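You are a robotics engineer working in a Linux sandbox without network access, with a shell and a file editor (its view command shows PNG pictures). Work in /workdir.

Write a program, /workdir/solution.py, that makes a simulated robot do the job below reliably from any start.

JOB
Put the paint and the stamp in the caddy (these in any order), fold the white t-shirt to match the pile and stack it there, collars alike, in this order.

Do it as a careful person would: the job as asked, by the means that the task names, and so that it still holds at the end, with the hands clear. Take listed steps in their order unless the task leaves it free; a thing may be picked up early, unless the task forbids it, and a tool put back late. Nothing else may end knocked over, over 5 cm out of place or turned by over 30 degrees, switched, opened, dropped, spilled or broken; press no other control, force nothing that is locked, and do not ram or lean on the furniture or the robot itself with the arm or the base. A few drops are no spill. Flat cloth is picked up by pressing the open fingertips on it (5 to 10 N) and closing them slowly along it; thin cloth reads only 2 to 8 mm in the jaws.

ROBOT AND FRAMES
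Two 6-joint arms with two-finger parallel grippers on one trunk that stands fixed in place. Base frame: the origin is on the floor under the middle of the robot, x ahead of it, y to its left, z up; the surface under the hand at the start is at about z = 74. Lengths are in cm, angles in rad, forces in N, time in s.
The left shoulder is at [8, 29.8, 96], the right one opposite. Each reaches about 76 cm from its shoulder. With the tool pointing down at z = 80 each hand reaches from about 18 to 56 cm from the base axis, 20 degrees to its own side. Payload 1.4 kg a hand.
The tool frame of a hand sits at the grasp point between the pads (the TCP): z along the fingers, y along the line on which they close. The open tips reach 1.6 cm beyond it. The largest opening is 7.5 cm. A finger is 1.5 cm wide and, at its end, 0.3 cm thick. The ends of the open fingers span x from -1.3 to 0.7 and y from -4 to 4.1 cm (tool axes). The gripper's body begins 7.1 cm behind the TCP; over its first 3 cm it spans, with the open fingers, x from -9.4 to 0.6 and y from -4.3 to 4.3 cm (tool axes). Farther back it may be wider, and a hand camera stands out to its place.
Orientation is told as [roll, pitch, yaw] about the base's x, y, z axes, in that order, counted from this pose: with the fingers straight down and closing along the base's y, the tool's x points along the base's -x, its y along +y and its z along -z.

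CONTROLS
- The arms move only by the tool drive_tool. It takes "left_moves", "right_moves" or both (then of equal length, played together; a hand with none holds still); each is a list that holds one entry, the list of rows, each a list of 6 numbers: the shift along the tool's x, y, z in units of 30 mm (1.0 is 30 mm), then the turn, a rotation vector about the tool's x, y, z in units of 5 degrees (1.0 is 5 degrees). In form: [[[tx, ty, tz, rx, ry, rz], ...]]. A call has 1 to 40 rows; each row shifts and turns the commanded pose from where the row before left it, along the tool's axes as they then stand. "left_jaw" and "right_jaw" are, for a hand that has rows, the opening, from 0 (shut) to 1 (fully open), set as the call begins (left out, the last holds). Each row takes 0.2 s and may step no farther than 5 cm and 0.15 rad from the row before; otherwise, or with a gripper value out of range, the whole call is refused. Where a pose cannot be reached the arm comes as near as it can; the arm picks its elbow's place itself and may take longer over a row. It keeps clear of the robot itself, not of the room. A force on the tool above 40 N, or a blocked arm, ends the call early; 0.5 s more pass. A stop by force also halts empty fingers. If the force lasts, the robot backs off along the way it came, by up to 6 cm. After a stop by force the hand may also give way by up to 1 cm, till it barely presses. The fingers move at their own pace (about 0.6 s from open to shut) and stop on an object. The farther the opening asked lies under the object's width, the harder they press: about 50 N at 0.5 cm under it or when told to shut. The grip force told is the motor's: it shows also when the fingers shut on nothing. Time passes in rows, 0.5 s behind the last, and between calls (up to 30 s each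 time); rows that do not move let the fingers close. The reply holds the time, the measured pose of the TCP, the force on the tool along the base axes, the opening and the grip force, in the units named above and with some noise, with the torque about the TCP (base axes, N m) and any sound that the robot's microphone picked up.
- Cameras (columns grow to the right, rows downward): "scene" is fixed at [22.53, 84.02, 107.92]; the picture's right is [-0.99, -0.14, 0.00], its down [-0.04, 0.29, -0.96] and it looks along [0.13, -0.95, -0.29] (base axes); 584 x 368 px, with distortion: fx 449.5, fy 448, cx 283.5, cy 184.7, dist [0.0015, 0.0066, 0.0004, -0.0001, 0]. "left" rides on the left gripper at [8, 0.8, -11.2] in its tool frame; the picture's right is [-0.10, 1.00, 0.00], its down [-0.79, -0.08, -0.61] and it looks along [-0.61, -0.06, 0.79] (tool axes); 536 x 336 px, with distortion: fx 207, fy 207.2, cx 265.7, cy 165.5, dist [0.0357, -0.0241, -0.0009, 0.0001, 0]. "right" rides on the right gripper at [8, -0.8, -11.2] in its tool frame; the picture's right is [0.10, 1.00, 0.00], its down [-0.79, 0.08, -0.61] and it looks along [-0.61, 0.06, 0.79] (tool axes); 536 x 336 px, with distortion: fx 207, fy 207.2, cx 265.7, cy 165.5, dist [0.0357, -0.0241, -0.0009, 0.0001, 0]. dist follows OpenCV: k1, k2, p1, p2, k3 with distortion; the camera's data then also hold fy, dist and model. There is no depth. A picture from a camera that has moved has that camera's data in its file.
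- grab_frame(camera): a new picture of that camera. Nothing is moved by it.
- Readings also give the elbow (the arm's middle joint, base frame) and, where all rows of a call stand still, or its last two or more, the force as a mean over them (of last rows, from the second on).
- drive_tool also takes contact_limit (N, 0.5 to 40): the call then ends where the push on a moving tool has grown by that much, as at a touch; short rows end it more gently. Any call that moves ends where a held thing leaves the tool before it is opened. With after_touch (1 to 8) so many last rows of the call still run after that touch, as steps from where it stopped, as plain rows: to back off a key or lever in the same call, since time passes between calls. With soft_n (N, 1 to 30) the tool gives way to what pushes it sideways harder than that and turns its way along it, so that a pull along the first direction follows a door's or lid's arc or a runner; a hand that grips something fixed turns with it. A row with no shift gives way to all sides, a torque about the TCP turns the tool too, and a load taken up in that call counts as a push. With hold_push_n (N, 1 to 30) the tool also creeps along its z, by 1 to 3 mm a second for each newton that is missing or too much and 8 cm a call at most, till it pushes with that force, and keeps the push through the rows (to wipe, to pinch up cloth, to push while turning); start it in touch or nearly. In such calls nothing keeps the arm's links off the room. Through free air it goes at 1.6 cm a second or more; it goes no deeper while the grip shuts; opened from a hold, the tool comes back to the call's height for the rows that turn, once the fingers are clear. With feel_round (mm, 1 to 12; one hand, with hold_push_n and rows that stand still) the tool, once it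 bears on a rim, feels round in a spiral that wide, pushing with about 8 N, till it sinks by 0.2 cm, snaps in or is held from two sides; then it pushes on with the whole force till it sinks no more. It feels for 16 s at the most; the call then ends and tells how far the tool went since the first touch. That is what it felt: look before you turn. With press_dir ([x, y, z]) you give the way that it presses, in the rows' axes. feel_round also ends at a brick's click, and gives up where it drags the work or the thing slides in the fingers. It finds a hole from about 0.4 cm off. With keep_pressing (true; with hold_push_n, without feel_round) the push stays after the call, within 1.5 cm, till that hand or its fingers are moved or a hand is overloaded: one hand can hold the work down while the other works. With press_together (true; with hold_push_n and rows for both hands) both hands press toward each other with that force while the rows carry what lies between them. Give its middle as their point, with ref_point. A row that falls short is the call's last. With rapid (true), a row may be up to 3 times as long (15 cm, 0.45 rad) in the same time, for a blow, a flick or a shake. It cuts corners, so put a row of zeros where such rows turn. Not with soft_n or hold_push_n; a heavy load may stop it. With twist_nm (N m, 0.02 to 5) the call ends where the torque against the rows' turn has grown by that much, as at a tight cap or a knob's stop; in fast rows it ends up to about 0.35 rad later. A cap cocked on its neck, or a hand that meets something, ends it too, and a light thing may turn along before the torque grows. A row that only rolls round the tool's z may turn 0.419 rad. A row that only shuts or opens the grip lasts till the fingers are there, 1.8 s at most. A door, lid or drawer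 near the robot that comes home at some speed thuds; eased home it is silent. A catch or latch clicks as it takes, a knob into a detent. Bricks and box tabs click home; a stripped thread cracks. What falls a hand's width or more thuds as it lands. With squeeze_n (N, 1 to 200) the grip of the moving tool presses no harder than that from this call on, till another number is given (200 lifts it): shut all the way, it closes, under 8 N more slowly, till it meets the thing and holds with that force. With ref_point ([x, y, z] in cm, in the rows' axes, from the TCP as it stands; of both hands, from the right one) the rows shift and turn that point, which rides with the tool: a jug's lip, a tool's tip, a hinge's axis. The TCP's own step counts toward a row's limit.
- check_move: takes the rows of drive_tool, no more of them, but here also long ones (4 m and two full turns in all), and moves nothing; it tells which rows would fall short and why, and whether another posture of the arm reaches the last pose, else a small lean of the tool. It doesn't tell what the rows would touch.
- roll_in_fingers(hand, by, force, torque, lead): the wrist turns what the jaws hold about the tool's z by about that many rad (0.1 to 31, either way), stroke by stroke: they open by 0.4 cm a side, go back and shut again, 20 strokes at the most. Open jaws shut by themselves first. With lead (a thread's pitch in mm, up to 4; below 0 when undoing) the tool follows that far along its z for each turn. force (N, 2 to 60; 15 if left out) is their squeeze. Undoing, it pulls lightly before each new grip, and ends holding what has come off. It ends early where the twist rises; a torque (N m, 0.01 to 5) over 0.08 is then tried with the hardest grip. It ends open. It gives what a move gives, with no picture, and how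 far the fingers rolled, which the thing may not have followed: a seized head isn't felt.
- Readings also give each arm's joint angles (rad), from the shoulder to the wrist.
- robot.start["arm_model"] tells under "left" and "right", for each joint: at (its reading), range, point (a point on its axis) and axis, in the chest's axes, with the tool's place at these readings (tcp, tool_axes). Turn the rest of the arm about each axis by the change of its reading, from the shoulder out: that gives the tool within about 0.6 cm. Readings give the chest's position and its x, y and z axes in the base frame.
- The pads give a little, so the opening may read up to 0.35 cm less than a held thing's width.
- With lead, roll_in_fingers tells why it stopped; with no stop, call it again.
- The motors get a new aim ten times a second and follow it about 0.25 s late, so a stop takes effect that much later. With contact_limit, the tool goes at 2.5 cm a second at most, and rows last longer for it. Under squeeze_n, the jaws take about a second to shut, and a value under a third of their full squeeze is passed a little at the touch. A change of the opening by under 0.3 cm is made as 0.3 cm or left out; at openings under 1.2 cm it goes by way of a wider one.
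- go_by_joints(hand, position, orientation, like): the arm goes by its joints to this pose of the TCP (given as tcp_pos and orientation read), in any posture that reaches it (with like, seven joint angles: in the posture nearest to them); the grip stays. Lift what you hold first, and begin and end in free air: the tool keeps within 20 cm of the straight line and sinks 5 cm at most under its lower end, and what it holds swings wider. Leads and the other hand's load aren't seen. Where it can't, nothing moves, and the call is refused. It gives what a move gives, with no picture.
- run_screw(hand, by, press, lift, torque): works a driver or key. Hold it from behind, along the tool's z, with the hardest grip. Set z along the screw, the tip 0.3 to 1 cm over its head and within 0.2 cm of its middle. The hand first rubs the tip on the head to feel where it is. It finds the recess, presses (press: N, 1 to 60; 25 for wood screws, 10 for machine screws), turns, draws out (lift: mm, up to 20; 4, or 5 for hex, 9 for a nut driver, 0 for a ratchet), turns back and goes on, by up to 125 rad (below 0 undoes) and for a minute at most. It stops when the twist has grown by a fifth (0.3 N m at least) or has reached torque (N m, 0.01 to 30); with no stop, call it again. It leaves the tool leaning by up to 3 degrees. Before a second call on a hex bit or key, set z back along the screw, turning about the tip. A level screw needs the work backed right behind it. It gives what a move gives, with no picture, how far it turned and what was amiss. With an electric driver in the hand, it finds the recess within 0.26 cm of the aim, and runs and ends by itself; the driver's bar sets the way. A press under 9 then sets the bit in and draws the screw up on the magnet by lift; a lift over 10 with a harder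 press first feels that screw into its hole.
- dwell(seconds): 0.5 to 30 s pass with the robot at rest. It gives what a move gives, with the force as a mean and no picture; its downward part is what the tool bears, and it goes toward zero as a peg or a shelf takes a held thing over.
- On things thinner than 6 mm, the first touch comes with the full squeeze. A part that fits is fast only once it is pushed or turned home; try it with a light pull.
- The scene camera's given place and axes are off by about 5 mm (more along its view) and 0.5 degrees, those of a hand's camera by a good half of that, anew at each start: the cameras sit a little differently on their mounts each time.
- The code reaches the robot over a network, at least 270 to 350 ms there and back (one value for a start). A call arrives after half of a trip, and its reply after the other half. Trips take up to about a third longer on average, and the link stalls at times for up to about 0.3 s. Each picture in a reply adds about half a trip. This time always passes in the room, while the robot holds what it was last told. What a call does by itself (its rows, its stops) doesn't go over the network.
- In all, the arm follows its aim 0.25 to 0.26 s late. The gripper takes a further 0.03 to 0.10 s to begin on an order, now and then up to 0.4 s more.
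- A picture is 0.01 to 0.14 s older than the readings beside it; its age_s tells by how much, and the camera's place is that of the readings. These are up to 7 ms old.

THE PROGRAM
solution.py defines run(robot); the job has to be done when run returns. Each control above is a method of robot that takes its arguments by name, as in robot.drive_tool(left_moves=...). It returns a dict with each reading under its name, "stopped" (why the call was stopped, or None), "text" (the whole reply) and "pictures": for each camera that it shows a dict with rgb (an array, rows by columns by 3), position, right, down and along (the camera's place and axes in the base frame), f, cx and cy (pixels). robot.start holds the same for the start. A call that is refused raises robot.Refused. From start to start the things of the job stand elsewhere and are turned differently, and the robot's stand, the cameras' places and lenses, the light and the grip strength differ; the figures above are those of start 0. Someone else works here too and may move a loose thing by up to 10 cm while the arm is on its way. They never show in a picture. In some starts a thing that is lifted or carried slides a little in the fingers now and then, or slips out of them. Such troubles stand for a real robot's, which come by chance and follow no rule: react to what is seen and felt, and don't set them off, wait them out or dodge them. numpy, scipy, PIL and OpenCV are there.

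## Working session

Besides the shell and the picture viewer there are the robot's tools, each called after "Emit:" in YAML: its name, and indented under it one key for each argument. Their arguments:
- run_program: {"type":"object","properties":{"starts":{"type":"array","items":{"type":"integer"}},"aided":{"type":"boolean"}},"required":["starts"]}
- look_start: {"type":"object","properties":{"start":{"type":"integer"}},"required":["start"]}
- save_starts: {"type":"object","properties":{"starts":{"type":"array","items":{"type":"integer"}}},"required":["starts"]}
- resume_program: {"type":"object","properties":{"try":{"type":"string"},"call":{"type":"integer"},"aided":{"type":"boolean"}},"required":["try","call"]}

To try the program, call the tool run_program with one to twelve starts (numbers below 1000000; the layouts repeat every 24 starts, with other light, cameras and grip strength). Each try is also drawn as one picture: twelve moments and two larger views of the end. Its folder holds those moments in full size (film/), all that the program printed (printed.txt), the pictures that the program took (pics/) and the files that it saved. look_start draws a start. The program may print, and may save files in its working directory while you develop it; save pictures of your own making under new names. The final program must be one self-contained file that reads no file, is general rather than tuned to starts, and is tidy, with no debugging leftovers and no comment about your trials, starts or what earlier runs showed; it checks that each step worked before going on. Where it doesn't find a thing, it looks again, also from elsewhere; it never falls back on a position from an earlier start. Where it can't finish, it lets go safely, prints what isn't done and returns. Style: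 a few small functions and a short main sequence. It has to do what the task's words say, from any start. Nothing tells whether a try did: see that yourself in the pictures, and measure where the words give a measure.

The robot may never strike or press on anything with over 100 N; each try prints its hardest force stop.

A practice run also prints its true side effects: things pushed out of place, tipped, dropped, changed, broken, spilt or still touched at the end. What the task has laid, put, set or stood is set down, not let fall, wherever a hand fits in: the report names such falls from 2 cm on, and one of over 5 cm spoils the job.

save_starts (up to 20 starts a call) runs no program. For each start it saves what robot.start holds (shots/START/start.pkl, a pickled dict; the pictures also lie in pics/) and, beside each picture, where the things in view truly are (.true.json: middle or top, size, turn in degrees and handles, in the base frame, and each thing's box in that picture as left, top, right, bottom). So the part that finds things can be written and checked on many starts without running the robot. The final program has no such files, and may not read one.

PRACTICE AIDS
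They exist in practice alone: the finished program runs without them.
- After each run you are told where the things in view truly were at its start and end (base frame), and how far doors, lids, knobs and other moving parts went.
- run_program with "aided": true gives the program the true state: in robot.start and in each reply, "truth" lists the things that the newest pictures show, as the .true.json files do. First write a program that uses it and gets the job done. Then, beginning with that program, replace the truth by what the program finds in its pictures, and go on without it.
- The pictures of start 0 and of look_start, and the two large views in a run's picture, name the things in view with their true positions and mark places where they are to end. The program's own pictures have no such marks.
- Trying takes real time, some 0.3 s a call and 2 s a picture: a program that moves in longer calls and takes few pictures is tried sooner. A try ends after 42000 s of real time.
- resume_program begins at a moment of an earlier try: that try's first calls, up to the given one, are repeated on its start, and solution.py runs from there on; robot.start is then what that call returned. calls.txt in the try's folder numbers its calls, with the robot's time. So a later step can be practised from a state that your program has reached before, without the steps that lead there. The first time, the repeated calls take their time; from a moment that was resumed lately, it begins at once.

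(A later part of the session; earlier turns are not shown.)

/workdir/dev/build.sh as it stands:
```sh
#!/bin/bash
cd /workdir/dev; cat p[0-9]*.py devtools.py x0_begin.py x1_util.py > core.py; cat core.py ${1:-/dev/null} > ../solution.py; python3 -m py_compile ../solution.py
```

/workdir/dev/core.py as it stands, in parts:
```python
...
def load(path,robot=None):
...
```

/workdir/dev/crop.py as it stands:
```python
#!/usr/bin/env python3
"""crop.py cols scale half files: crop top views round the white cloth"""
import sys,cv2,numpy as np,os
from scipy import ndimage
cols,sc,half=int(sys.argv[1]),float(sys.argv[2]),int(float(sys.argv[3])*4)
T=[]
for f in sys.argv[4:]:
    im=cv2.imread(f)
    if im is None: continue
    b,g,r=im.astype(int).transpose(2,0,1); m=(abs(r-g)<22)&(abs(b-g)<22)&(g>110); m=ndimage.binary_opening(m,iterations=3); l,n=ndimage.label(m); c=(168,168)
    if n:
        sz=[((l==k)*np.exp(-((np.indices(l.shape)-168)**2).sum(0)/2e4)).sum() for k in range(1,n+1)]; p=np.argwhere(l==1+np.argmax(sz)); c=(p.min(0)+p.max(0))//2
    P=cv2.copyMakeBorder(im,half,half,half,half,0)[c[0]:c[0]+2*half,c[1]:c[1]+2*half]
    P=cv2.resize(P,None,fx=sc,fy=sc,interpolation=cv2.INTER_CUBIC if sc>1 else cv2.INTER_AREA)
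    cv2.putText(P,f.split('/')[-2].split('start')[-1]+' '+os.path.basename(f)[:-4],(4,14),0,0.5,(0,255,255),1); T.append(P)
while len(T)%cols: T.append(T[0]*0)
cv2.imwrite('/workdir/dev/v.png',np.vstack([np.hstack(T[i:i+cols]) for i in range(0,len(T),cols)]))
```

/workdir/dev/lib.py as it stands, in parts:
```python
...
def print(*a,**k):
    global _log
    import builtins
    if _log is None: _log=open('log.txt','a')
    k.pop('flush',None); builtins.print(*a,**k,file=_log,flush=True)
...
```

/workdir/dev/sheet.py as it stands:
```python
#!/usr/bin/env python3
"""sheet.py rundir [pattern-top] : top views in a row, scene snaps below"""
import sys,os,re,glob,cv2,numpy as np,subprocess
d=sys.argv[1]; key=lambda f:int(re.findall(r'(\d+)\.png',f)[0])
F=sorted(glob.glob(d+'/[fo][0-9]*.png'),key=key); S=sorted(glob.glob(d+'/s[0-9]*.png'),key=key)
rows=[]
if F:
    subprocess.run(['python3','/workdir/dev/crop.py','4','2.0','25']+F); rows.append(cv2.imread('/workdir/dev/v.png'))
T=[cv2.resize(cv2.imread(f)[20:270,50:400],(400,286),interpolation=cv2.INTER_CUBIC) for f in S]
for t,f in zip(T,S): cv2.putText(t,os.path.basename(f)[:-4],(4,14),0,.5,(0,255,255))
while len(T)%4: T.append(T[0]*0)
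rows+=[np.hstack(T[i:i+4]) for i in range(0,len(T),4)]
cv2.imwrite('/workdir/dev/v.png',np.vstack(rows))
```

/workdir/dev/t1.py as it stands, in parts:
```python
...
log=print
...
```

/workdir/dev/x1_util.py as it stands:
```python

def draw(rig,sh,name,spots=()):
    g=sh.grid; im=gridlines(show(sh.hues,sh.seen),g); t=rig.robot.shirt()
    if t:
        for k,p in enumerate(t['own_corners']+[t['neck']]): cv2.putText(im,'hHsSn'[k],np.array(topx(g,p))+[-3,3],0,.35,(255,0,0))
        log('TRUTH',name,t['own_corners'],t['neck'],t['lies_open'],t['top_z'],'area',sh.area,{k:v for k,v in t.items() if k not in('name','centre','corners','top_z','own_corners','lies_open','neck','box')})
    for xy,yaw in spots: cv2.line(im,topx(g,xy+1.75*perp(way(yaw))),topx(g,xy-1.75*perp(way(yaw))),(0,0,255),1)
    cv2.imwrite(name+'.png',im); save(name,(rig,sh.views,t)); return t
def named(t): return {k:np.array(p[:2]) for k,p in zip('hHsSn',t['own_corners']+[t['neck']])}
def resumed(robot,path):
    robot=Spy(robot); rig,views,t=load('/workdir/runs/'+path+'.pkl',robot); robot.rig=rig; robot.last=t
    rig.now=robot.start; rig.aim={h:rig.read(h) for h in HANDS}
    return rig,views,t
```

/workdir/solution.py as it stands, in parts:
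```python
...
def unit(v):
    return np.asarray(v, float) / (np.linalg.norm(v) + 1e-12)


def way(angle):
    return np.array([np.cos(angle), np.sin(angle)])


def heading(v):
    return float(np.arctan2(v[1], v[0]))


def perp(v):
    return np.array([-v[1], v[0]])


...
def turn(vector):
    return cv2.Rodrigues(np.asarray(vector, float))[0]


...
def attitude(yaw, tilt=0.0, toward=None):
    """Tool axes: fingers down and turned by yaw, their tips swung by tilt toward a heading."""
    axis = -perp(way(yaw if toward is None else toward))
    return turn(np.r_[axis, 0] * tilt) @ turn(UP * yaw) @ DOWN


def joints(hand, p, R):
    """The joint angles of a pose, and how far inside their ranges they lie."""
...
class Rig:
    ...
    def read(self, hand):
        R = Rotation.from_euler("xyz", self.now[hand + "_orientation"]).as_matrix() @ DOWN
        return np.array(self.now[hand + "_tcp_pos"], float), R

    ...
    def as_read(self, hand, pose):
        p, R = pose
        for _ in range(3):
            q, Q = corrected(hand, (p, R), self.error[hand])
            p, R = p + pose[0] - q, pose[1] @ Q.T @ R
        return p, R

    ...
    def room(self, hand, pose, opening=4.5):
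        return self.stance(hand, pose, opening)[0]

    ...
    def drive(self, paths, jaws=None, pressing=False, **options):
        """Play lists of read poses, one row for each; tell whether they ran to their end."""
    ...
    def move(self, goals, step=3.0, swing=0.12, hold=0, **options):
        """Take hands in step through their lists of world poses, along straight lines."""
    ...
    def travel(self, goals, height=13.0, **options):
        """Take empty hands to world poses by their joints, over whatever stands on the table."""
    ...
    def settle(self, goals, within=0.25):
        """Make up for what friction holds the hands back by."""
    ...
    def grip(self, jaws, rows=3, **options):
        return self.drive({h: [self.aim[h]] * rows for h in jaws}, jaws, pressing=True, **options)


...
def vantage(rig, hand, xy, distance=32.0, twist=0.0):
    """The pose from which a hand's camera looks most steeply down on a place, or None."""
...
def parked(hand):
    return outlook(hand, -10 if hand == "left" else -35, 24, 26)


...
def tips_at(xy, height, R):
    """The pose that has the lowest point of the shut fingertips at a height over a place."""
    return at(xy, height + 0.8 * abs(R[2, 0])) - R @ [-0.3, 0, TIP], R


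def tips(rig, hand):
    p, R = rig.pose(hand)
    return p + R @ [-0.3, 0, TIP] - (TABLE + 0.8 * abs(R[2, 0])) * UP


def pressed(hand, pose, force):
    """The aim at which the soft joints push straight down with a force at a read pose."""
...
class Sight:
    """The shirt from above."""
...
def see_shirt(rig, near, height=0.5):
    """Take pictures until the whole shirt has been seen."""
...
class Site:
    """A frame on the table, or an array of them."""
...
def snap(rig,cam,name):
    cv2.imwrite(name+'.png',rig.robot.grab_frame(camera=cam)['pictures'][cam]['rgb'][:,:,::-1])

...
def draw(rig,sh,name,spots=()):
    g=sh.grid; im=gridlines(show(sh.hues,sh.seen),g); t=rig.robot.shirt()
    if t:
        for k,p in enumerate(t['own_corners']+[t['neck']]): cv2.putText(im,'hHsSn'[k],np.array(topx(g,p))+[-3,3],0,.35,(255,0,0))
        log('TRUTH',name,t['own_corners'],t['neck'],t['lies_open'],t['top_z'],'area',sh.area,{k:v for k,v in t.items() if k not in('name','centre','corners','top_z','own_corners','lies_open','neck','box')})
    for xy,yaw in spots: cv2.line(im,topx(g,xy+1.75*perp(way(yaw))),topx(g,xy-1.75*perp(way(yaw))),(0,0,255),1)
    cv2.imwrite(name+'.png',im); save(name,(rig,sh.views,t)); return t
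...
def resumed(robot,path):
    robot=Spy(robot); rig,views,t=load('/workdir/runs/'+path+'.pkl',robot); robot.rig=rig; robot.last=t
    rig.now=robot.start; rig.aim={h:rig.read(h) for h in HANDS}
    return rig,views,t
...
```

View /workdir/start0/pics/000_scene.png

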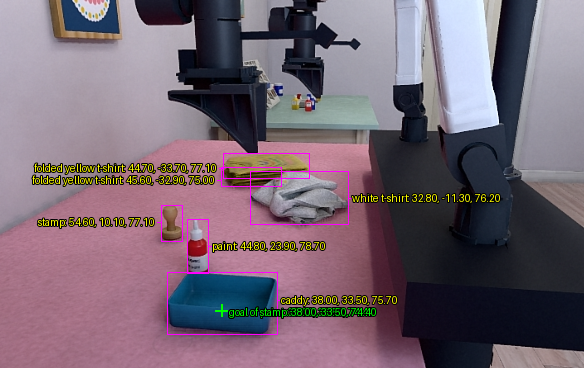

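```bash
cd /workdir; ls runs; cat dev/lay.py; ls runs/023_start232; cat runs/023_start232/printed.txt | tail -30; python3 dev/sheet.py runs/023_start232
```

```text
002_start1
004_start0
005_start0
006_start0
006_start12
006_start18
006_start20
007_start0
007_start1
007_start17
007_start18
007_start19
007_start4
008_start0
008_start19
008_start21
008_start22
008_start3
008_start5
008_start7
009_start0
009_start1
009_start12
009_start17
009_start18
009_start19
009_start21
009_start22
009_start3
009_start4
009_start5
009_start7
010_start112
010_start136
010_start16
010_start160
010_start184
010_start40
010_start64
010_start88
011_start112
011_start136
011_start16
011_start160
011_start184
011_start40
011_start64
011_start88
012_start112
012_start136
012_start16
012_start160
012_start40
012_start64
012_start88
013_start112
013_start136
013_start16
013_start160
013_start184
013_start208
013_start232
013_start256
013_start280
013_start40
013_start64
013_start88
014_start280
015_start232
016_start280
017_start280
018_start232
019_start112
019_start136
019_start160
019_start40
019_start64
019_start88
020_start112
020_start136
020_start160
020_start40
020_start64
020_start88
021_start232
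022_start232
023_start232
import json,glob,numpy as np,cv2,pickle
S=3.0
def px(p): return (int((70-p[1])*S),int((90-p[0])*S))
tiles=[];ALL={}
for s in range(24):
    T={}
    for f in glob.glob(f'/workdir/shots/{s}/pics/*.true.json'):
        for t in json.load(open(f))['things']:
            if 'centre' in t: T[t['name']+(str(int(t['centre'][2]>76)) if 'yellow' in t['name'] else '')]=t
    ALL[s]=T
    im=np.full((int(100*S),int(155*S),3),255,'u1')
    for b in((6,30),(6,-30)):
        cv2.circle(im,px(b),int(52*S),(200,200,200),1);cv2.circle(im,px(b),int(65*S),(150,150,150),1)
    cv2.rectangle(im,px((16,43.5)),px((-10,-43.5)),(60,60,60),-1)
    for n,t in T.items():
        if 'white' in n:
            cv2.polylines(im,[np.array([px(c) for c in t['corners']])],True,(0,0,0),1); cv2.line(im,px(t['centre']),px(t['neck']),(0,0,0),1); continue
        a=np.radians(t['yaw']);R=np.array([[np.cos(a),-np.sin(a)],[np.sin(a),np.cos(a)]])
        c=np.array(t['centre'][:2]);h=np.array(t['size'][:2])/2
        col={'p':(0,0,255),'s':(0,100,160),'c':(160,130,0),'f':(0,200,220)}[n[0]]
        cv2.fillPoly(im,[np.array([px(c+R@(h*k)) for k in([1,1],[1,-1],[-1,-1],[-1,1])])],col)
        if n[0]=='f': cv2.circle(im,px(c+R@[0,9]),4,(0,0,0),1)
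    for x in range(20,90,10):
        for y in range(-70,70,10): cv2.circle(im,px((x,y)),0,(0,0,0),-1)
    cv2.putText(im,str(s),(5,20),0,.7,(0,0,255),2); cv2.rectangle(im,(0,0),(im.shape[1]-1,im.shape[0]-1),(0,0,0))
    tiles.append(im)
pickle.dump(ALL,open('layouts.pkl','wb'))
cv2.imwrite('v.png',np.vstack([np.hstack(tiles[i:i+4]) for i in range(0,24,4)]))
calls.txt
f25.pkl
f25.png
f44.pkl
f44.png
f63.pkl
f63.png
film
film.png
log.txt
pics
printed.txt
s31.png
s33.png
s50.png
s52.png
s54.png
s6.png
s8.png
solution.py
v
```

View /workdir/dev/v.png

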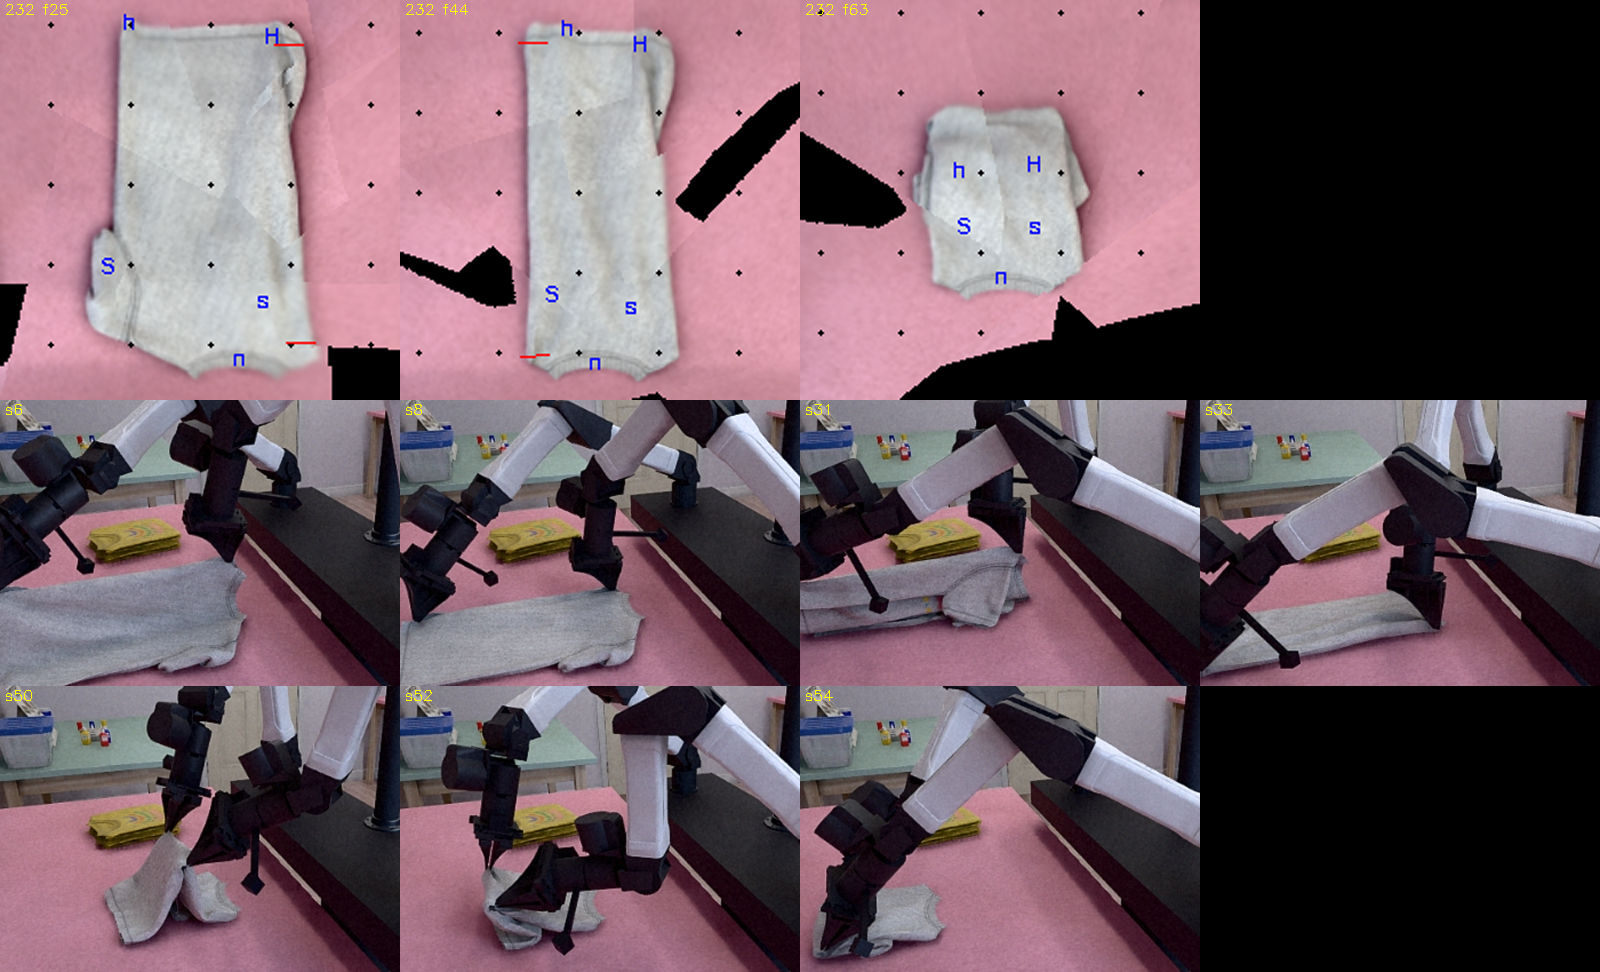

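```bash
cd /workdir/dev; python3 lay.py; python3 -c "
import pickle,numpy as np
A=pickle.load(open('layouts.pkl','rb'))
for s,T in A.items():
    p=T.get('folded yellow t-shirt1'); q=T.get('folded yellow t-shirt0'); c=T.get('caddy')
    if p: print(s,p['centre'],'collar',round(p['yaw']+90),q and (np.round(np.array(q['centre'])-p['centre'],1),round(q['yaw']-p['yaw'])),'caddy',c and c['centre'][:2])
print(A[0])
"
```

```text
0 [44.7, -33.7, 77.1] collar 22 (array([ 0.9,  0.8, -2.1]), -3) caddy [38.0, 33.5]
3 [5.5, -54.9, 77.1] collar -68 (array([ 0.9, -0.3, -2.1]), -2) caddy [61.2, -6.7]
4 [53.0, -40.6, 77.1] collar 34 (array([ 0.5,  0.5, -2.1]), -3) caddy [56.0, 10.3]
5 [6.5, -51.1, 77.1] collar -38 (array([ 1.5, -0.2, -2.1]), -3) caddy [50.7, -20.2]
7 [18.8, -47.7, 77.1] collar -59 (array([ 0.6, -0.7, -2.1]), -3) caddy [65.9, -27.4]
10 [34.2, -44.9, 77.1] collar 7 (array([ 1.1,  1. , -2.1]), -2) caddy [54.2, 16.9]
12 [38.3, -27.7, 77.1] collar -20 (array([ 1. ,  0.3, -2.1]), -3) caddy [43.0, 38.5]
17 [46.3, -43.4, 77.1] collar 30 (array([ 0.6,  0.5, -2.1]), -2) caddy [23.8, 14.6]
18 [46.9, -21.7, 77.1] collar -16 (array([ 0.9,  0.1, -2.1]), -3) caddy [41.9, 23.6]
19 [47.0, -21.1, 77.1] collar 17 (array([ 0.9,  1.1, -2.1]), -2) caddy [43.9, 32.5]
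20 [28.5, -36.3, 77.1] collar 5 (array([ 1.2,  0.8, -2.1]), -3) caddy [32.6, 29.1]
21 [9.7, -64.1, 77.1] collar -37 (array([ 1.6, -0.1, -2.1]), -3) caddy [59.3, -25.6]
22 [15.1, -57.6, 77.1] collar -39 (array([ 1.5, -0.2, -2.1]), -2) caddy [42.4, -6.9]
23 [44.5, -45.3, 77.1] collar -2 (array([ 1. ,  0.1, -2.1]), -3) caddy [54.0, 14.2]
{'paint': {'name': 'paint', 'centre': [44.8, 23.9, 78.7], 'size': [3.0, 3.0, 9.4], 'yaw': 163.0, 'tilt': 0, 'foot_top_z': [74.0, 83.4], 'box': [236, 126, 256, 164]}, 'stamp': {'name': 'stamp', 'centre': [54.6, 10.1, 77.1], 'size': [3.8, 3.8, 6.2], 'yaw': -127.0, 'tilt': 0, 'foot_top_z': [74.0, 80.2]}, 'white t-shirt': {'name': 'white t-shirt', 'centre': [32.8, -11.3, 76.2], 'corners': [[21.8, -9.5, 75.5], [30.2, -20.5, 75.7], [43.9, -11.6, 75.0], [31.2, 1.4, 74.5]], 'top_z': 80.5, 'own_corners': [[27.3, -12.0, 74.3], [33.4, -10.9, 74.2], [34.0, -18.2, 74.1], [32.2, 1.0, 74.2]], 'lies_open': 0.22, 'neck': [38.3, -9.4, 74.2], 'box': [-53, -21, 89, 144]}, 'caddy': {'name': 'caddy', 'centre': [38.0, 33.5, 75.7], 'size': [8.5, 13.0, 3.5], 'yaw': -90.0, 'tilt': 0, 'foot_top_z': [74.0, 77.5], 'box': [274, 47, 339, 140]}, 'folded yellow t-shirt1': {'name': 'folded yellow t-shirt', 'centre': [44.7, -33.7, 77.1], 'size': [18.9, 22.9, 2.1], 'yaw': -68.0, 'tilt': 0, 'foot_top_z': [76.1, 78.2], 'box': [-52, 101, 18, 200]}, 'folded yellow t-shirt0': {'name': 'folded yellow t-shirt', 'centre': [45.6, -32.9, 75.0], 'size': [18.9, 22.9, 2.1], 'yaw': -71.0, 'tilt': 0, 'foot_top_z': [73.8, 76.2], 'box': [-52, 83, 31, 194]}}
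```

View /workdir/dev/v.png

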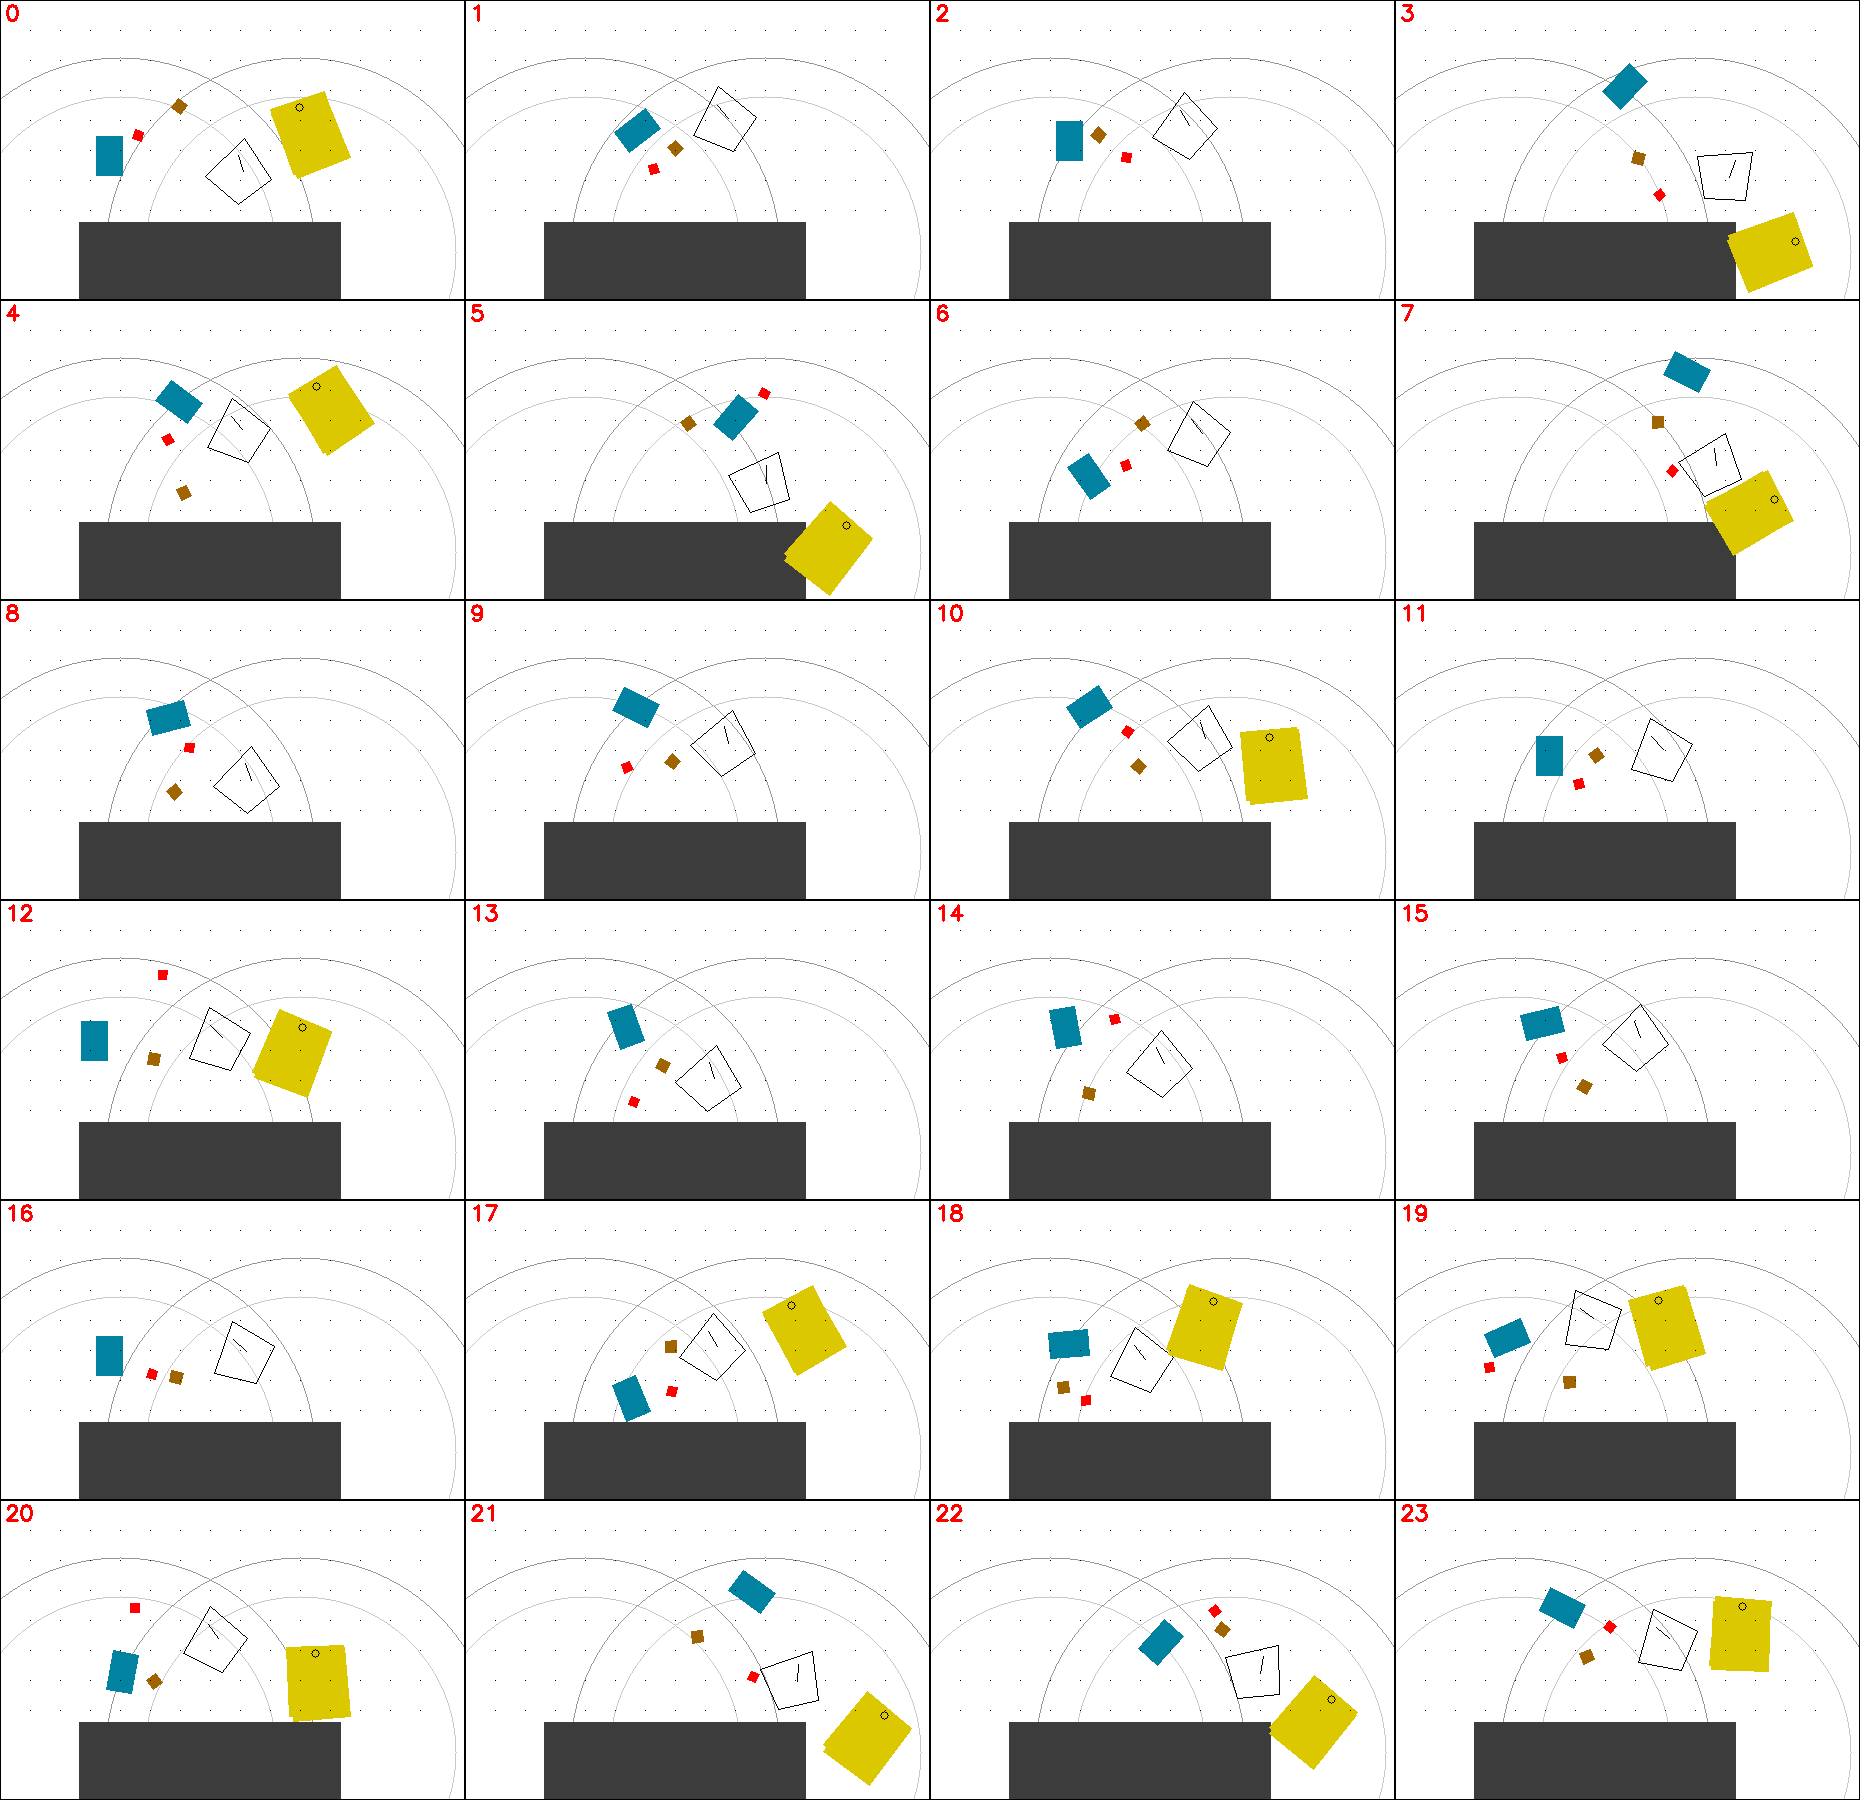

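```bash
cd /workdir; head -5 runs/013_start232/log.txt | cut -c1-200; grep -E "^(pile|caddy)" runs/013_start232/log.txt; tail -8 runs/023_start232/calls.txt | cut -c1-200; head -3 runs/023_start232/calls.txt | cut -c1-200; grep -E "frame|TRUTH|take_pair" runs/023_start232/log.txt | cut -c1-300
```

```text
#1 t=3.3 w=3 begin/survey/tour/travel | l [ 29.6   34.22 100.05] F[-0.9, 0.0, -1.0] o7.5 g0.0 | r [ 25.79 -43.91 100.29] F[1.4, -1.0, -0.5] o7.5 g0.2
#2 t=4.6 w=4 begin/survey/tour/travel | l [ 35.47  35.25 100.94] F[-1.4, -1.2, -0.9] o7.5 g0.1
#4 t=7.0 w=6 begin/survey/tour/travel | l [49.79 26.39 93.09] F[-6.6, 0.6, -1.2] o7.5 g0.0
#6 t=10.3 w=10 begin/survey/tour/travel | l [59.61 10.49 91.21] F[-9.2, 4.5, -2.8] o7.5 g0.1
#8 t=13.7 w=13 begin/survey/tour/travel | l [45.27  7.41 88.74] F[6.5, -4.2, 0.8] o7.5 g0.2
pile [ 42.21 -45.72] 0.2233818823331848 False 0.32961280232091933
caddy [37.38 33.91] 0.012106163737439873 False 0.1894221300104278
257 498.5 s drive_tool
258 499.9 s drive_tool
259 505.6 s drive_tool
260 505.9 s grab_frame
261 509.4 s drive_tool
262 509.7 s grab_frame
263 513.3 s drive_tool
264 513.7 s grab_frame
1 3.3 s drive_tool
2 4.6 s drive_tool
3 4.9 s grab_frame
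frame [63.31 -2.23] -3.1237990742312607
take_pair 0.035000548888736584 3.667841241332641 {'right': (array([67.59, -9.96]), array([ 0.65,  0.37, -0.67]), 0.52), 'left': (array([ 30.25, -11.22]), array([ 0.12,  0.  , -0.99]), 0.02)}
#1 t=390.3 w=5 tuck/take_pair/pinch/travel | l [ 29.74 -11.12  79.91] F[-0.6, -0.1, 1.2] o3.6 g0.0 | r [ 66.43 -10.68  80.16] F[-3.7, -0.9, 0.7] o3.58 g0.0 right hand out of reach, approached as far as the arm can: row 17 (row 17: the arm would meet the other arm; short by 0.4 cm and 0.0 rad)
#2 t=391.5 w=6 tuck/take_pair/pinch/move | l [ 29.87 -11.    78.64] F[3.5, -5.4, -1.1] o3.6 g0.1 | r [ 66.42 -10.68  80.17] F[0.4, -0.2, 0.5] o3.58 g0.1 right hand out of reach, approached as far as the arm can: row 1 (row 1: the arm would meet the other arm; short by 1.3 cm and 0.0 rad)
#3 t=393.5 w=19 tuck/take_pair/pinch | l [ 29.73 -11.2   76.55] F[0.6, -1.6, 10.6] o3.61 g0.5 | r [ 66.63 -10.45  75.33] F[-9.2, -2.0, 7.4] o3.58 g0.1
#4 t=394.7 w=33 tuck/take_pair/pinch/grip | l [ 29.59 -10.79  76.55] F[-2.0, 3.5, 9.1] o0.29 g52.0 | r [ 66.66 -10.37  75.37] F[-2.0, -1.0, 5.8] o0.26 g52.3
#5 t=396.7 w=55 tuck/take_pair/pinch/move | l [ 29.61 -11.04  77.45] F[0.3, -0.7, -0.5] o0.29 g52.3 | r [ 65.97 -10.56  76.6 ] F[-6.9, -2.8, 0.4] o0.26 g52.4
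TRUTH f25 [[70.2, 10.1, 75.1], [68.4, -7.7, 74.2], [35.5, -6.5, 74.1], [39.8, 12.8, 74.1]] [28.3, -3.5, 74.2] 0.68 76.7 area 1024.125 {}
take_pair 0.08049711573133936 4.657911275223173 {'left': (array([68.7 ,  5.66]), array([ 0.66, -0.35, -0.67]), -0.48), 'right': (array([29.57,  5.57]), array([-0.11,  0.06, -0.99]), -0.48)}
#26 t=436.6 w=170 tuck/take_pair/pinch/travel | l [67.46  6.17 79.38] F[0.9, -0.8, 0.3] o3.55 g0.0 | r [29.71  5.69 79.53] F[0.3, 1.0, 2.0] o3.58 g0.1
#27 t=437.6 w=171 tuck/take_pair/pinch/move | l [67.5   6.26 77.66] F[-5.8, 1.6, 1.4] o3.55 g0.1 | r [29.55  5.67 77.97] F[0.4, 2.0, 0.2] o3.58 g0.1
#28 t=439.4 w=182 tuck/take_pair/pinch | l [67.7   6.08 75.72] F[1.4, -0.5, 4.8] o3.55 g0.1 | r [29.39  5.64 76.26] F[0.1, 0.0, 7.0] o3.58 g0.2
#29 t=445.3 w=227 tuck/take_pair/pinch/grip | l [67.86  5.96 75.66] F[-3.2, 1.5, 5.8] o0.2 g51.8 | r [29.31  5.78 76.25] F[-1.3, -1.8, 8.4] o0.36 g20.7
#30 t=447.3 w=246 tuck/take_pair/pinch/move | l [67.26  6.21 76.95] F[1.9, 0.3, -1.9] o0.2 g52.1 | r [29.43  5.58 77.66] F[2.9, 3.4, -0.8] o0.36 g20.8
TRUTH f44 [[70.5, 1.4, 74.3], [68.5, -7.6, 74.2], [35.6, -6.4, 74.1], [37.3, 3.4, 74.1]] [28.6, -2.0, 74.2] 0.5 76.8 area 756.5625 {}
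take_pair 0.10681870468829209 5.208666651070938 {'left': (array([49.29,  5.04]), array([ 0.01, -0.35, -0.94]), -1.55), 'right': (array([49.55, -9.58]), array([-0.01,  0.56, -0.83]), -4.69)}
#45 t=476.5 w=341 take_pair/pinch/travel | l [49.08  5.88 79.51] F[-3.5, 2.1, 0.9] o4.49 g0.0 | r [ 49.52 -10.55  79.25] F[-2.7, 0.6, 0.6] o4.49 g0.0
#46 t=477.6 w=343 take_pair/pinch/move | l [49.14  5.89 77.92] F[-2.5, 0.4, 1.0] o4.49 g0.1 | r [ 49.56 -10.61  77.66] F[-2.2, -0.3, 0.8] o4.49 g0.0
#47 t=479.4 w=360 take_pair/pinch | l [49.22  5.73 76.24] F[-6.0, 2.9, 8.1] o4.49 g0.2 | r [ 49.51 -10.5   75.96] F[-0.8, 0.2, 7.3] o4.49 g0.1
#48 t=485.3 w=421 take_pair/pinch/grip | l [48.93  5.61 76.23] F[-0.2, 0.7, 8.7] o0.38 g51.9 | r [ 49.29 -10.29  75.91] F[-0.5, -0.9, 6.1] o0.39 g10.2
#49 t=487.0 w=439 take_pair/pinch/move | l [48.89  5.76 77.33] F[-5.3, 1.6, 0.2] o0.38 g51.9 | r [ 49.42 -10.62  77.35] F[1.3, 1.4, -0.5] o0.38 g9.6
TRUTH f63 [[60.2, 2.7, 74.2], [60.9, -6.5, 74.2], [53.2, -6.7, 74.1], [53.2, 2.3, 74.1]] [47.0, -2.4, 74.2] 0.28 78.3 area 428.5625 {}
```

```bash
cd /workdir/dev; cat > e9.py <<'EOF'

def scoop_axes(rig,hand,xy,inward,tilt):
    def R(yaw,lean): return turn(np.r_[-perp(inward),0]*tilt)@attitude(yaw,lean)
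    c=[(min(0.1,rig.room(hand,tips_at(xy,1.5,R(y,l)),4))-0.03*abs(l),y,l) for y in(heading(inward)+np.pi/2,heading(inward)-np.pi/2) for l in np.arange(-.5,.8,.1)]
    w,y,l=max(c); log('axes',xy,w,y,l); return R(y,l)
def scoop(rig,hand,edge,inward,tilt=0.7,w=4.0,run=3.5):
    R=scoop_axes(rig,hand,edge,inward,tilt)
    def P(u,z): return tips_at(edge+(u+w/2*np.cos(tilt))*inward,z+w/2*np.sin(tilt),R)
    rig.travel({hand:P(-2,5)},jaws={hand:w}); rig.move({hand:[P(-2,1.5)]}); rig.settle({hand:P(-2,1.5)},0.3)
    T=lambda u,f:pressed(hand,rig.as_read(hand,P(u,0)),f)
    rig.drive({hand:[T(-2,0),T(-2,2),T(-2,4)]+[T(u,4) for u in np.linspace(-2,run-1.5,7)]},pressing=True)
    snap(rig,'left',f's{rig.robot.n}')
    rig.drive({hand:[T(run-1.5,7)]*3},{hand:0},pressing=True)
    snap(rig,'left',f's{rig.robot.n}')
    return R
def trailer(start,a0,end,a1,L=17):
    p0,p1=start-L*way(a0),end-L*way(a1); d=np.linalg.norm(p1-p0); s=np.linspace(0,1,int(d/2.5)+2)[:,None]
    m0,m1=0.8*d*way(a0),0.8*d*way(a1)
    P=(2*s**3-3*s**2+1)*p0+(s**3-2*s**2+s)*m0+(-2*s**3+3*s**2)*p1+(s**3-s**2)*m1
    T=(6*s**2-6*s)*(p0-p1)+(3*s**2-4*s+1)*m0+(3*s**2-2*s)*m1
    return [(p+L*unit(t),heading(t)) for p,t in zip(P,T)]
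def run(robot):
    rig,views,t=resumed(robot,'023_start232/f63')
    sh=Sight(rig,views,t['centre'],1.5); x=(sh.cells[:,0].min()+sh.cells[:,0].max())/2
    band=sh.cells[abs(sh.cells[:,0]-x)<1]; edge=np.array([x,band[:,1].min()]); log('edge',edge)
    rig.travel({'left':vantage(rig,'left',edge+[0,6],34),'right':parked('right')})
    hand='right'; tilt=0.7
    R0=scoop(rig,hand,edge,np.array([0,1.]),tilt)
    pile=Site(np.array([42.2,-45.7]),0.22-np.pi/2)
    me=tips(rig,hand)
    path=trailer(me[:2],-np.pi/2,pile(-13,0),pile.angle)
    def pose(xy,z,a): return tips_at(xy,z,scoop_axes(rig,hand,xy,-way(a),tilt))
    rig.move({hand:[pose(xy,2.0,a) for xy,a in path]},step=3)
    snap(rig,'scene',f's{rig.robot.n}')
    rig.travel({'left':vantage(rig,'left',pile(-24,0),36)}); snap(rig,'left',f's{rig.robot.n}')
    rig.move({hand:[pose(pile(u,0),z,pile.angle) for u,z in((-11.5,7),(-7,9))]},step=2.5)
    snap(rig,'left',f's{rig.robot.n}')
    rig.move({hand:[pose(pile(u,0),z,pile.angle) for u,z in((0,8),(7,5.8))]},step=2.5)
    snap(rig,'left',f's{rig.robot.n}')
    rig.grip({hand:2.5},rows=1)
    rig.move({hand:[pose(pile(u,0),z,pile.angle) for u,z in((11,6.2),(13,13))]},step=2)
    sh=see_shirt(rig,pile(0,0),5.5); t=draw(rig,sh,f'f{rig.robot.n}'); log(rig.robot.piles)
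EOF
./build.sh e9.py; cat t1.py; cat > sheet.py <<'EOF'
#!/usr/bin/env python3
"""sheet.py rundir : top views in a row, snaps below"""
import sys,os,re,glob,cv2,numpy as np,subprocess
d=sys.argv[1]; key=lambda f:int(re.findall(r'(\d+)\.png',f)[0])
lo,hi=(int(sys.argv[2]),int(sys.argv[3])) if len(sys.argv)>2 else (0,9999)
F=[f for f in sorted(glob.glob(d+'/[fo][0-9]*.png'),key=key) if lo<=key(f)<=hi]; S=[f for f in sorted(glob.glob(d+'/s[0-9]*.png'),key=key) if lo<=key(f)<=hi]
rows=[]
if F:
    subprocess.run(['python3','/workdir/dev/crop.py','4','2.0','25']+F); rows.append(cv2.imread('/workdir/dev/v.png'))
def cut(im): return im[20:270,50:400] if im.shape[1]==584 else im[:300,58:478]
T=[cv2.resize(cut(cv2.imread(f)),(400,286),interpolation=cv2.INTER_CUBIC) for f in S]
for t,f in zip(T,S): cv2.putText(t,os.path.basename(f)[:-4],(4,14),0,.5,(0,255,255))
while len(T)%4: T.append(T[0]*0)
rows+=[np.hstack(T[i:i+4]) for i in range(0,len(T),4)]
cv2.imwrite('/workdir/dev/v.png',np.vstack(rows))
EOF
cat > dry.py <<'EOF'
"""dry run of solution.py on a fake robot that follows its commands; usage: dry.py pkl"""
import sys,os,numpy as np
os.makedirs('/tmp/dry_start0',exist_ok=True); os.chdir('/tmp/dry_start0'); open('log.txt','w')
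sys.path.insert(0,'/workdir'); import solution as S
from scipy.spatial.transform import Rotation
rig,views,t=S.load('/workdir/runs/'+sys.argv[1]+'.pkl')
class Fake:
    Refused=RuntimeError
    def __init__(s): s.start=dict(rig.now); s.now=dict(rig.now)
    def grab_frame(s,camera): return {'pictures':{camera:views[-1].lens}}
    def drive_tool(s,**k):
        n=dict(s.now); n['text']=''; n['stopped']=None
        for h in S.HANDS:
            if h+'_moves' in k:
                p=np.array(n[h+'_tcp_pos'],float); R=Rotation.from_euler('xyz',n[h+'_orientation']).as_matrix()@S.DOWN
                for r in k[h+'_moves'][0]:
                    r=np.array(r); assert np.linalg.norm(r[:3])*3<=5 and np.linalg.norm(r[3:])*np.radians(5)<=.15,r
                    p=p+R@r[:3]*3; R=R@Rotation.from_rotvec(r[3:]*5,degrees=True).as_matrix()
                    if S.joints(h,p,R)[1]<-0.01: n['text']='OUT OF RANGE'
                p[2]=max(p[2],75.6)
                n[h+'_tcp_pos']=list(p); n[h+'_orientation']=list(Rotation.from_matrix(R@S.DOWN).as_euler('xyz'))
            if h+'_jaw' in k: n[h+'_opening']=max(0.3,7.5*k[h+'_jaw'])
        s.now=n; return n
try: S.run(Fake())
finally: print(open('log.txt').read())
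EOF
python3 dry.py 023_start232/f63 2>&1 | cut -c1-170 | tail -50
```

```text
exec(open('/workdir/solution.py').read())
rig,views,t=load('/workdir/runs/013_start232/o201.pkl')
log=print
sh=Sight(rig,views,t['centre']); site=frame(sh,t); log('frame',site.origin,site.angle)
for sg in(1,-1):
    L=site.local(sh.cells)*[1,sg]; band=L[abs(L[:,1]-9)<0.5,0]
    ends=[site(band.min()+1.3,sg*9),site(band.max()-1.3,sg*9)]; print(L[:,1].max()-9)
    take_pair(rig,[(e,site.angle) for e in ends],dry=True)
a=L[:,0].max()-22.5
take_pair(rig,[(site(a,b),site.angle+np.pi/2) for b in(-8,8)],dry=True)
plan=take_pair(rig,[(np.array([67.59,-10.36]),site.angle),(np.array([30.26,-11.82]),site.angle)],dry=True)
for hl,hr in((0,0),(6,6),(6,9),(13,13)):
    P={h:rig.as_read(h,tips_at(plan[h][0],z,plan[h][1])) for h,z in zip(HANDS,(hl,hr))}
    a,b=[arm_balls(h,P[h],3) for h in HANDS]; d=cdist(a[:,:3],b[:,:3])-a[:,3:]-b[:,3]; i,j=np.unravel_index(d.argmin(),d.shape)
    print(hl,hr,d.min(),i,j,a[i],b[j],[joints(h,*P[h]) for h in HANDS])
edge [ 56.33 -13.15]
#1 t=513.3 w=0 travel | l [47.92 -0.95 92.82] F[2.1, 0.7, 0.8] o7.5 g0.1 | r [ 25.66 -43.77 100.  ] F[-8.1, -3.9, -2.3] o7.5 g0.1 
axes [ 56.33 -13.15] 0.097 0.0 0.09999999999999987
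#2 t=513.3 w=0 scoop/travel | r [ 55.87 -14.63  81.54] F[-8.1, -3.9, -2.3] o4.0 g0.1 
#3 t=513.3 w=0 scoop/move | r [ 55.87 -14.63  78.04] F[-8.1, -3.9, -2.3] o4.0 g0.1 
#4 t=513.3 w=0 scoop | r [ 55.13 -10.76  76.47] F[-8.1, -3.9, -2.3] o4.0 g0.1 
#6 t=513.3 w=0 scoop | r [ 54.55 -10.86  76.45] F[-8.1, -3.9, -2.3] o0.3 g0.1 
axes [54.93 -9.87] 0.097 2.220446049250313e-16 0.09999999999999987
axes [ 48.67 -10.67] 0.1 -0.3552069619482592 -1.1102230246251565e-16
axes [ 44.   -10.61] 0.1 -0.599614393754991 -1.1102230246251565e-16
axes [ 40.5  -10.82] 0.1 2.3898657052761854 -1.1102230246251565e-16
axes [ 37.54 -11.53] 0.1 2.2987215618695953 -1.1102230246251565e-16
axes [ 34.84 -12.68] 0.1 -0.8934236175988465 -1.1102230246251565e-16
axes [ 32.33 -14.2 ] 0.09582346631995187 -0.9139180014882945 -0.10000000000000009
axes [ 30.07 -16.07] 0.091 -0.9082685619712073 -0.30000000000000004
axes [ 28.19 -18.3 ] 0.004448890236880231 -0.8751665920356516 -0.4
axes [ 26.94 -20.95] -0.06725095738267553 -0.8075223994580227 -0.4
axes [ 26.72 -24.1 ] -0.03277481470524987 -0.689801485333512 -0.4
axes [ 28.23 -27.76] -0.2007376728541767 -0.4940509252912033 -1.1102230246251565e-16
axes [ 32.49 -31.31] -0.10565792568979465 -0.18600231193003536 0.4999999999999998
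axes [ 39.36 -33.01] -0.24 0.2200000000000002 -1.1102230246251565e-16
#8 t=513.3 w=0 move | r [ 36.49 -12.57  79.7 ] F[-8.1, -3.9, -2.3] o0.3 g0.1 OUT OF RANGE
#9 t=513.3 w=0 move | r [ 34.48 -32.85  78.87] F[-8.1, -3.9, -2.3] o0.3 g0.1 OUT OF RANGE
#10 t=513.3 w=0 move | r [ 39.3  -34.09  78.11] F[-8.1, -3.9, -2.3] o0.3 g0.1 
#12 t=513.3 w=0 travel | l [ 31.82 -13.6   95.21] F[2.1, 0.7, 0.8] o7.5 g0.1 
axes [ 39.69 -34.48] -0.22999999999999998 0.2200000000000002 -1.1102230246251565e-16
axes [ 40.67 -38.87] -0.23930236204013228 3.3615926535897933 0.2999999999999998
#14 t=513.3 w=0 move | r [ 41.61 -39.61  84.81] F[-8.1, -3.9, -2.3] o0.3 g0.1 OUT OF RANGE
axes [ 42.2 -45.7] -0.21944976213315268 0.2200000000000002 0.4999999999999998
axes [ 43.73 -52.53] -0.196 3.3615926535897933 -0.20000000000000007
#16 t=513.3 w=0 move | r [ 42.59 -49.96  82.63] F[-8.1, -3.9, -2.3] o0.3 g0.1 OUT OF RANGE
#17 t=513.3 w=0 move | r [ 43.93 -53.56  81.36] F[-8.1, -3.9, -2.3] o0.3 g0.1 OUT OF RANGE
#19 t=513.3 w=0 grip | r [ 43.93 -53.56  81.36] F[-8.1, -3.9, -2.3] o2.5 g0.1 OUT OF RANGE
axes [ 44.6  -56.43] -0.202 3.3615926535897933 -0.4
axes [ 45.04 -58.39] -0.0712105056742621 0.2200000000000002 0.6999999999999997
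#20 t=513.3 w=0 move | r [ 43.95 -59.31  88.3 ] F[-8.1, -3.9, -2.3] o2.5 g0.1 OUT OF RANGE
#21 t=513.3 w=0 see_shirt/travel | l [ 29.64  34.17 100.  ] F[2.1, 0.7, 0.8] o7.5 g0.1 | r [ 42.4  -45.79  92.26] F[-8.1, -3.9, -2.3] o7.5 g0.1 OUT OF RANGE
#23 t=513.3 w=1 see_shirt/travel | l [ 29.64  34.17 100.  ] F[2.1, 0.7, 0.8] o7.5 g0.1 | r [ 46.84 -16.71  96.59] F[-8.1, -3.9, -2.3] o7.5 g0.1 
#25 t=513.3 w=1 see_shirt/travel | l [ 29.64  34.17 100.  ] F[2.1, 0.7, 0.8] o7.5 g0.1 | r [ 47.86 -18.03  96.67] F[-8.1, -3.9, -2.3] o7.5 g0.1 
#27 t=513.3 w=1 see_shirt/travel | l [ 29.64  34.17 100.  ] F[2.1, 0.7, 0.8] o7.5 g0.1 | r [ 46.89 -15.04  96.66] F[-8.1, -3.9, -2.3] o7.5 g0.1 
#29 t=513.3 w=1 see_shirt/travel | l [ 29.64  34.17 100.  ] F[2.1, 0.7, 0.8] o7.5 g0.1 | r [ 47.29 -14.49  92.01] F[-8.1, -3.9, -2.3] o7.5 g0.1 
#31 t=513.3 w=1 see_shirt/travel | l [ 29.64  34.17 100.  ] F[2.1, 0.7, 0.8] o7.5 g0.1 | r [ 47.6  -16.81  97.16] F[-8.1, -3.9, -2.3] o7.5 g0.1 
#33 t=513.3 w=1 see_shirt/travel | l [ 29.64  34.17 100.  ] F[2.1, 0.7, 0.8] o7.5 g0.1 | r [ 46.   -12.55  97.16] F[-8.1, -3.9, -2.3] o7.5 g0.1 
TRUTH f34 [[60.2, 2.7, 74.2], [60.9, -6.5, 74.2], [53.2, -6.7, 74.1], [53.2, 2.3, 74.1]] [47.0, -2.4, 74.2] 0.28 78.3 area 203.375 {}
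[{'name': 'folded yellow t-shirt', 'centre': [42.8, -45.7, 77.1], 'size': [18.9, 22.9, 2.1], 'yaw': -77.0, 'tilt': 0, 'foot_top_z': [76.1, 78.2]}]
```

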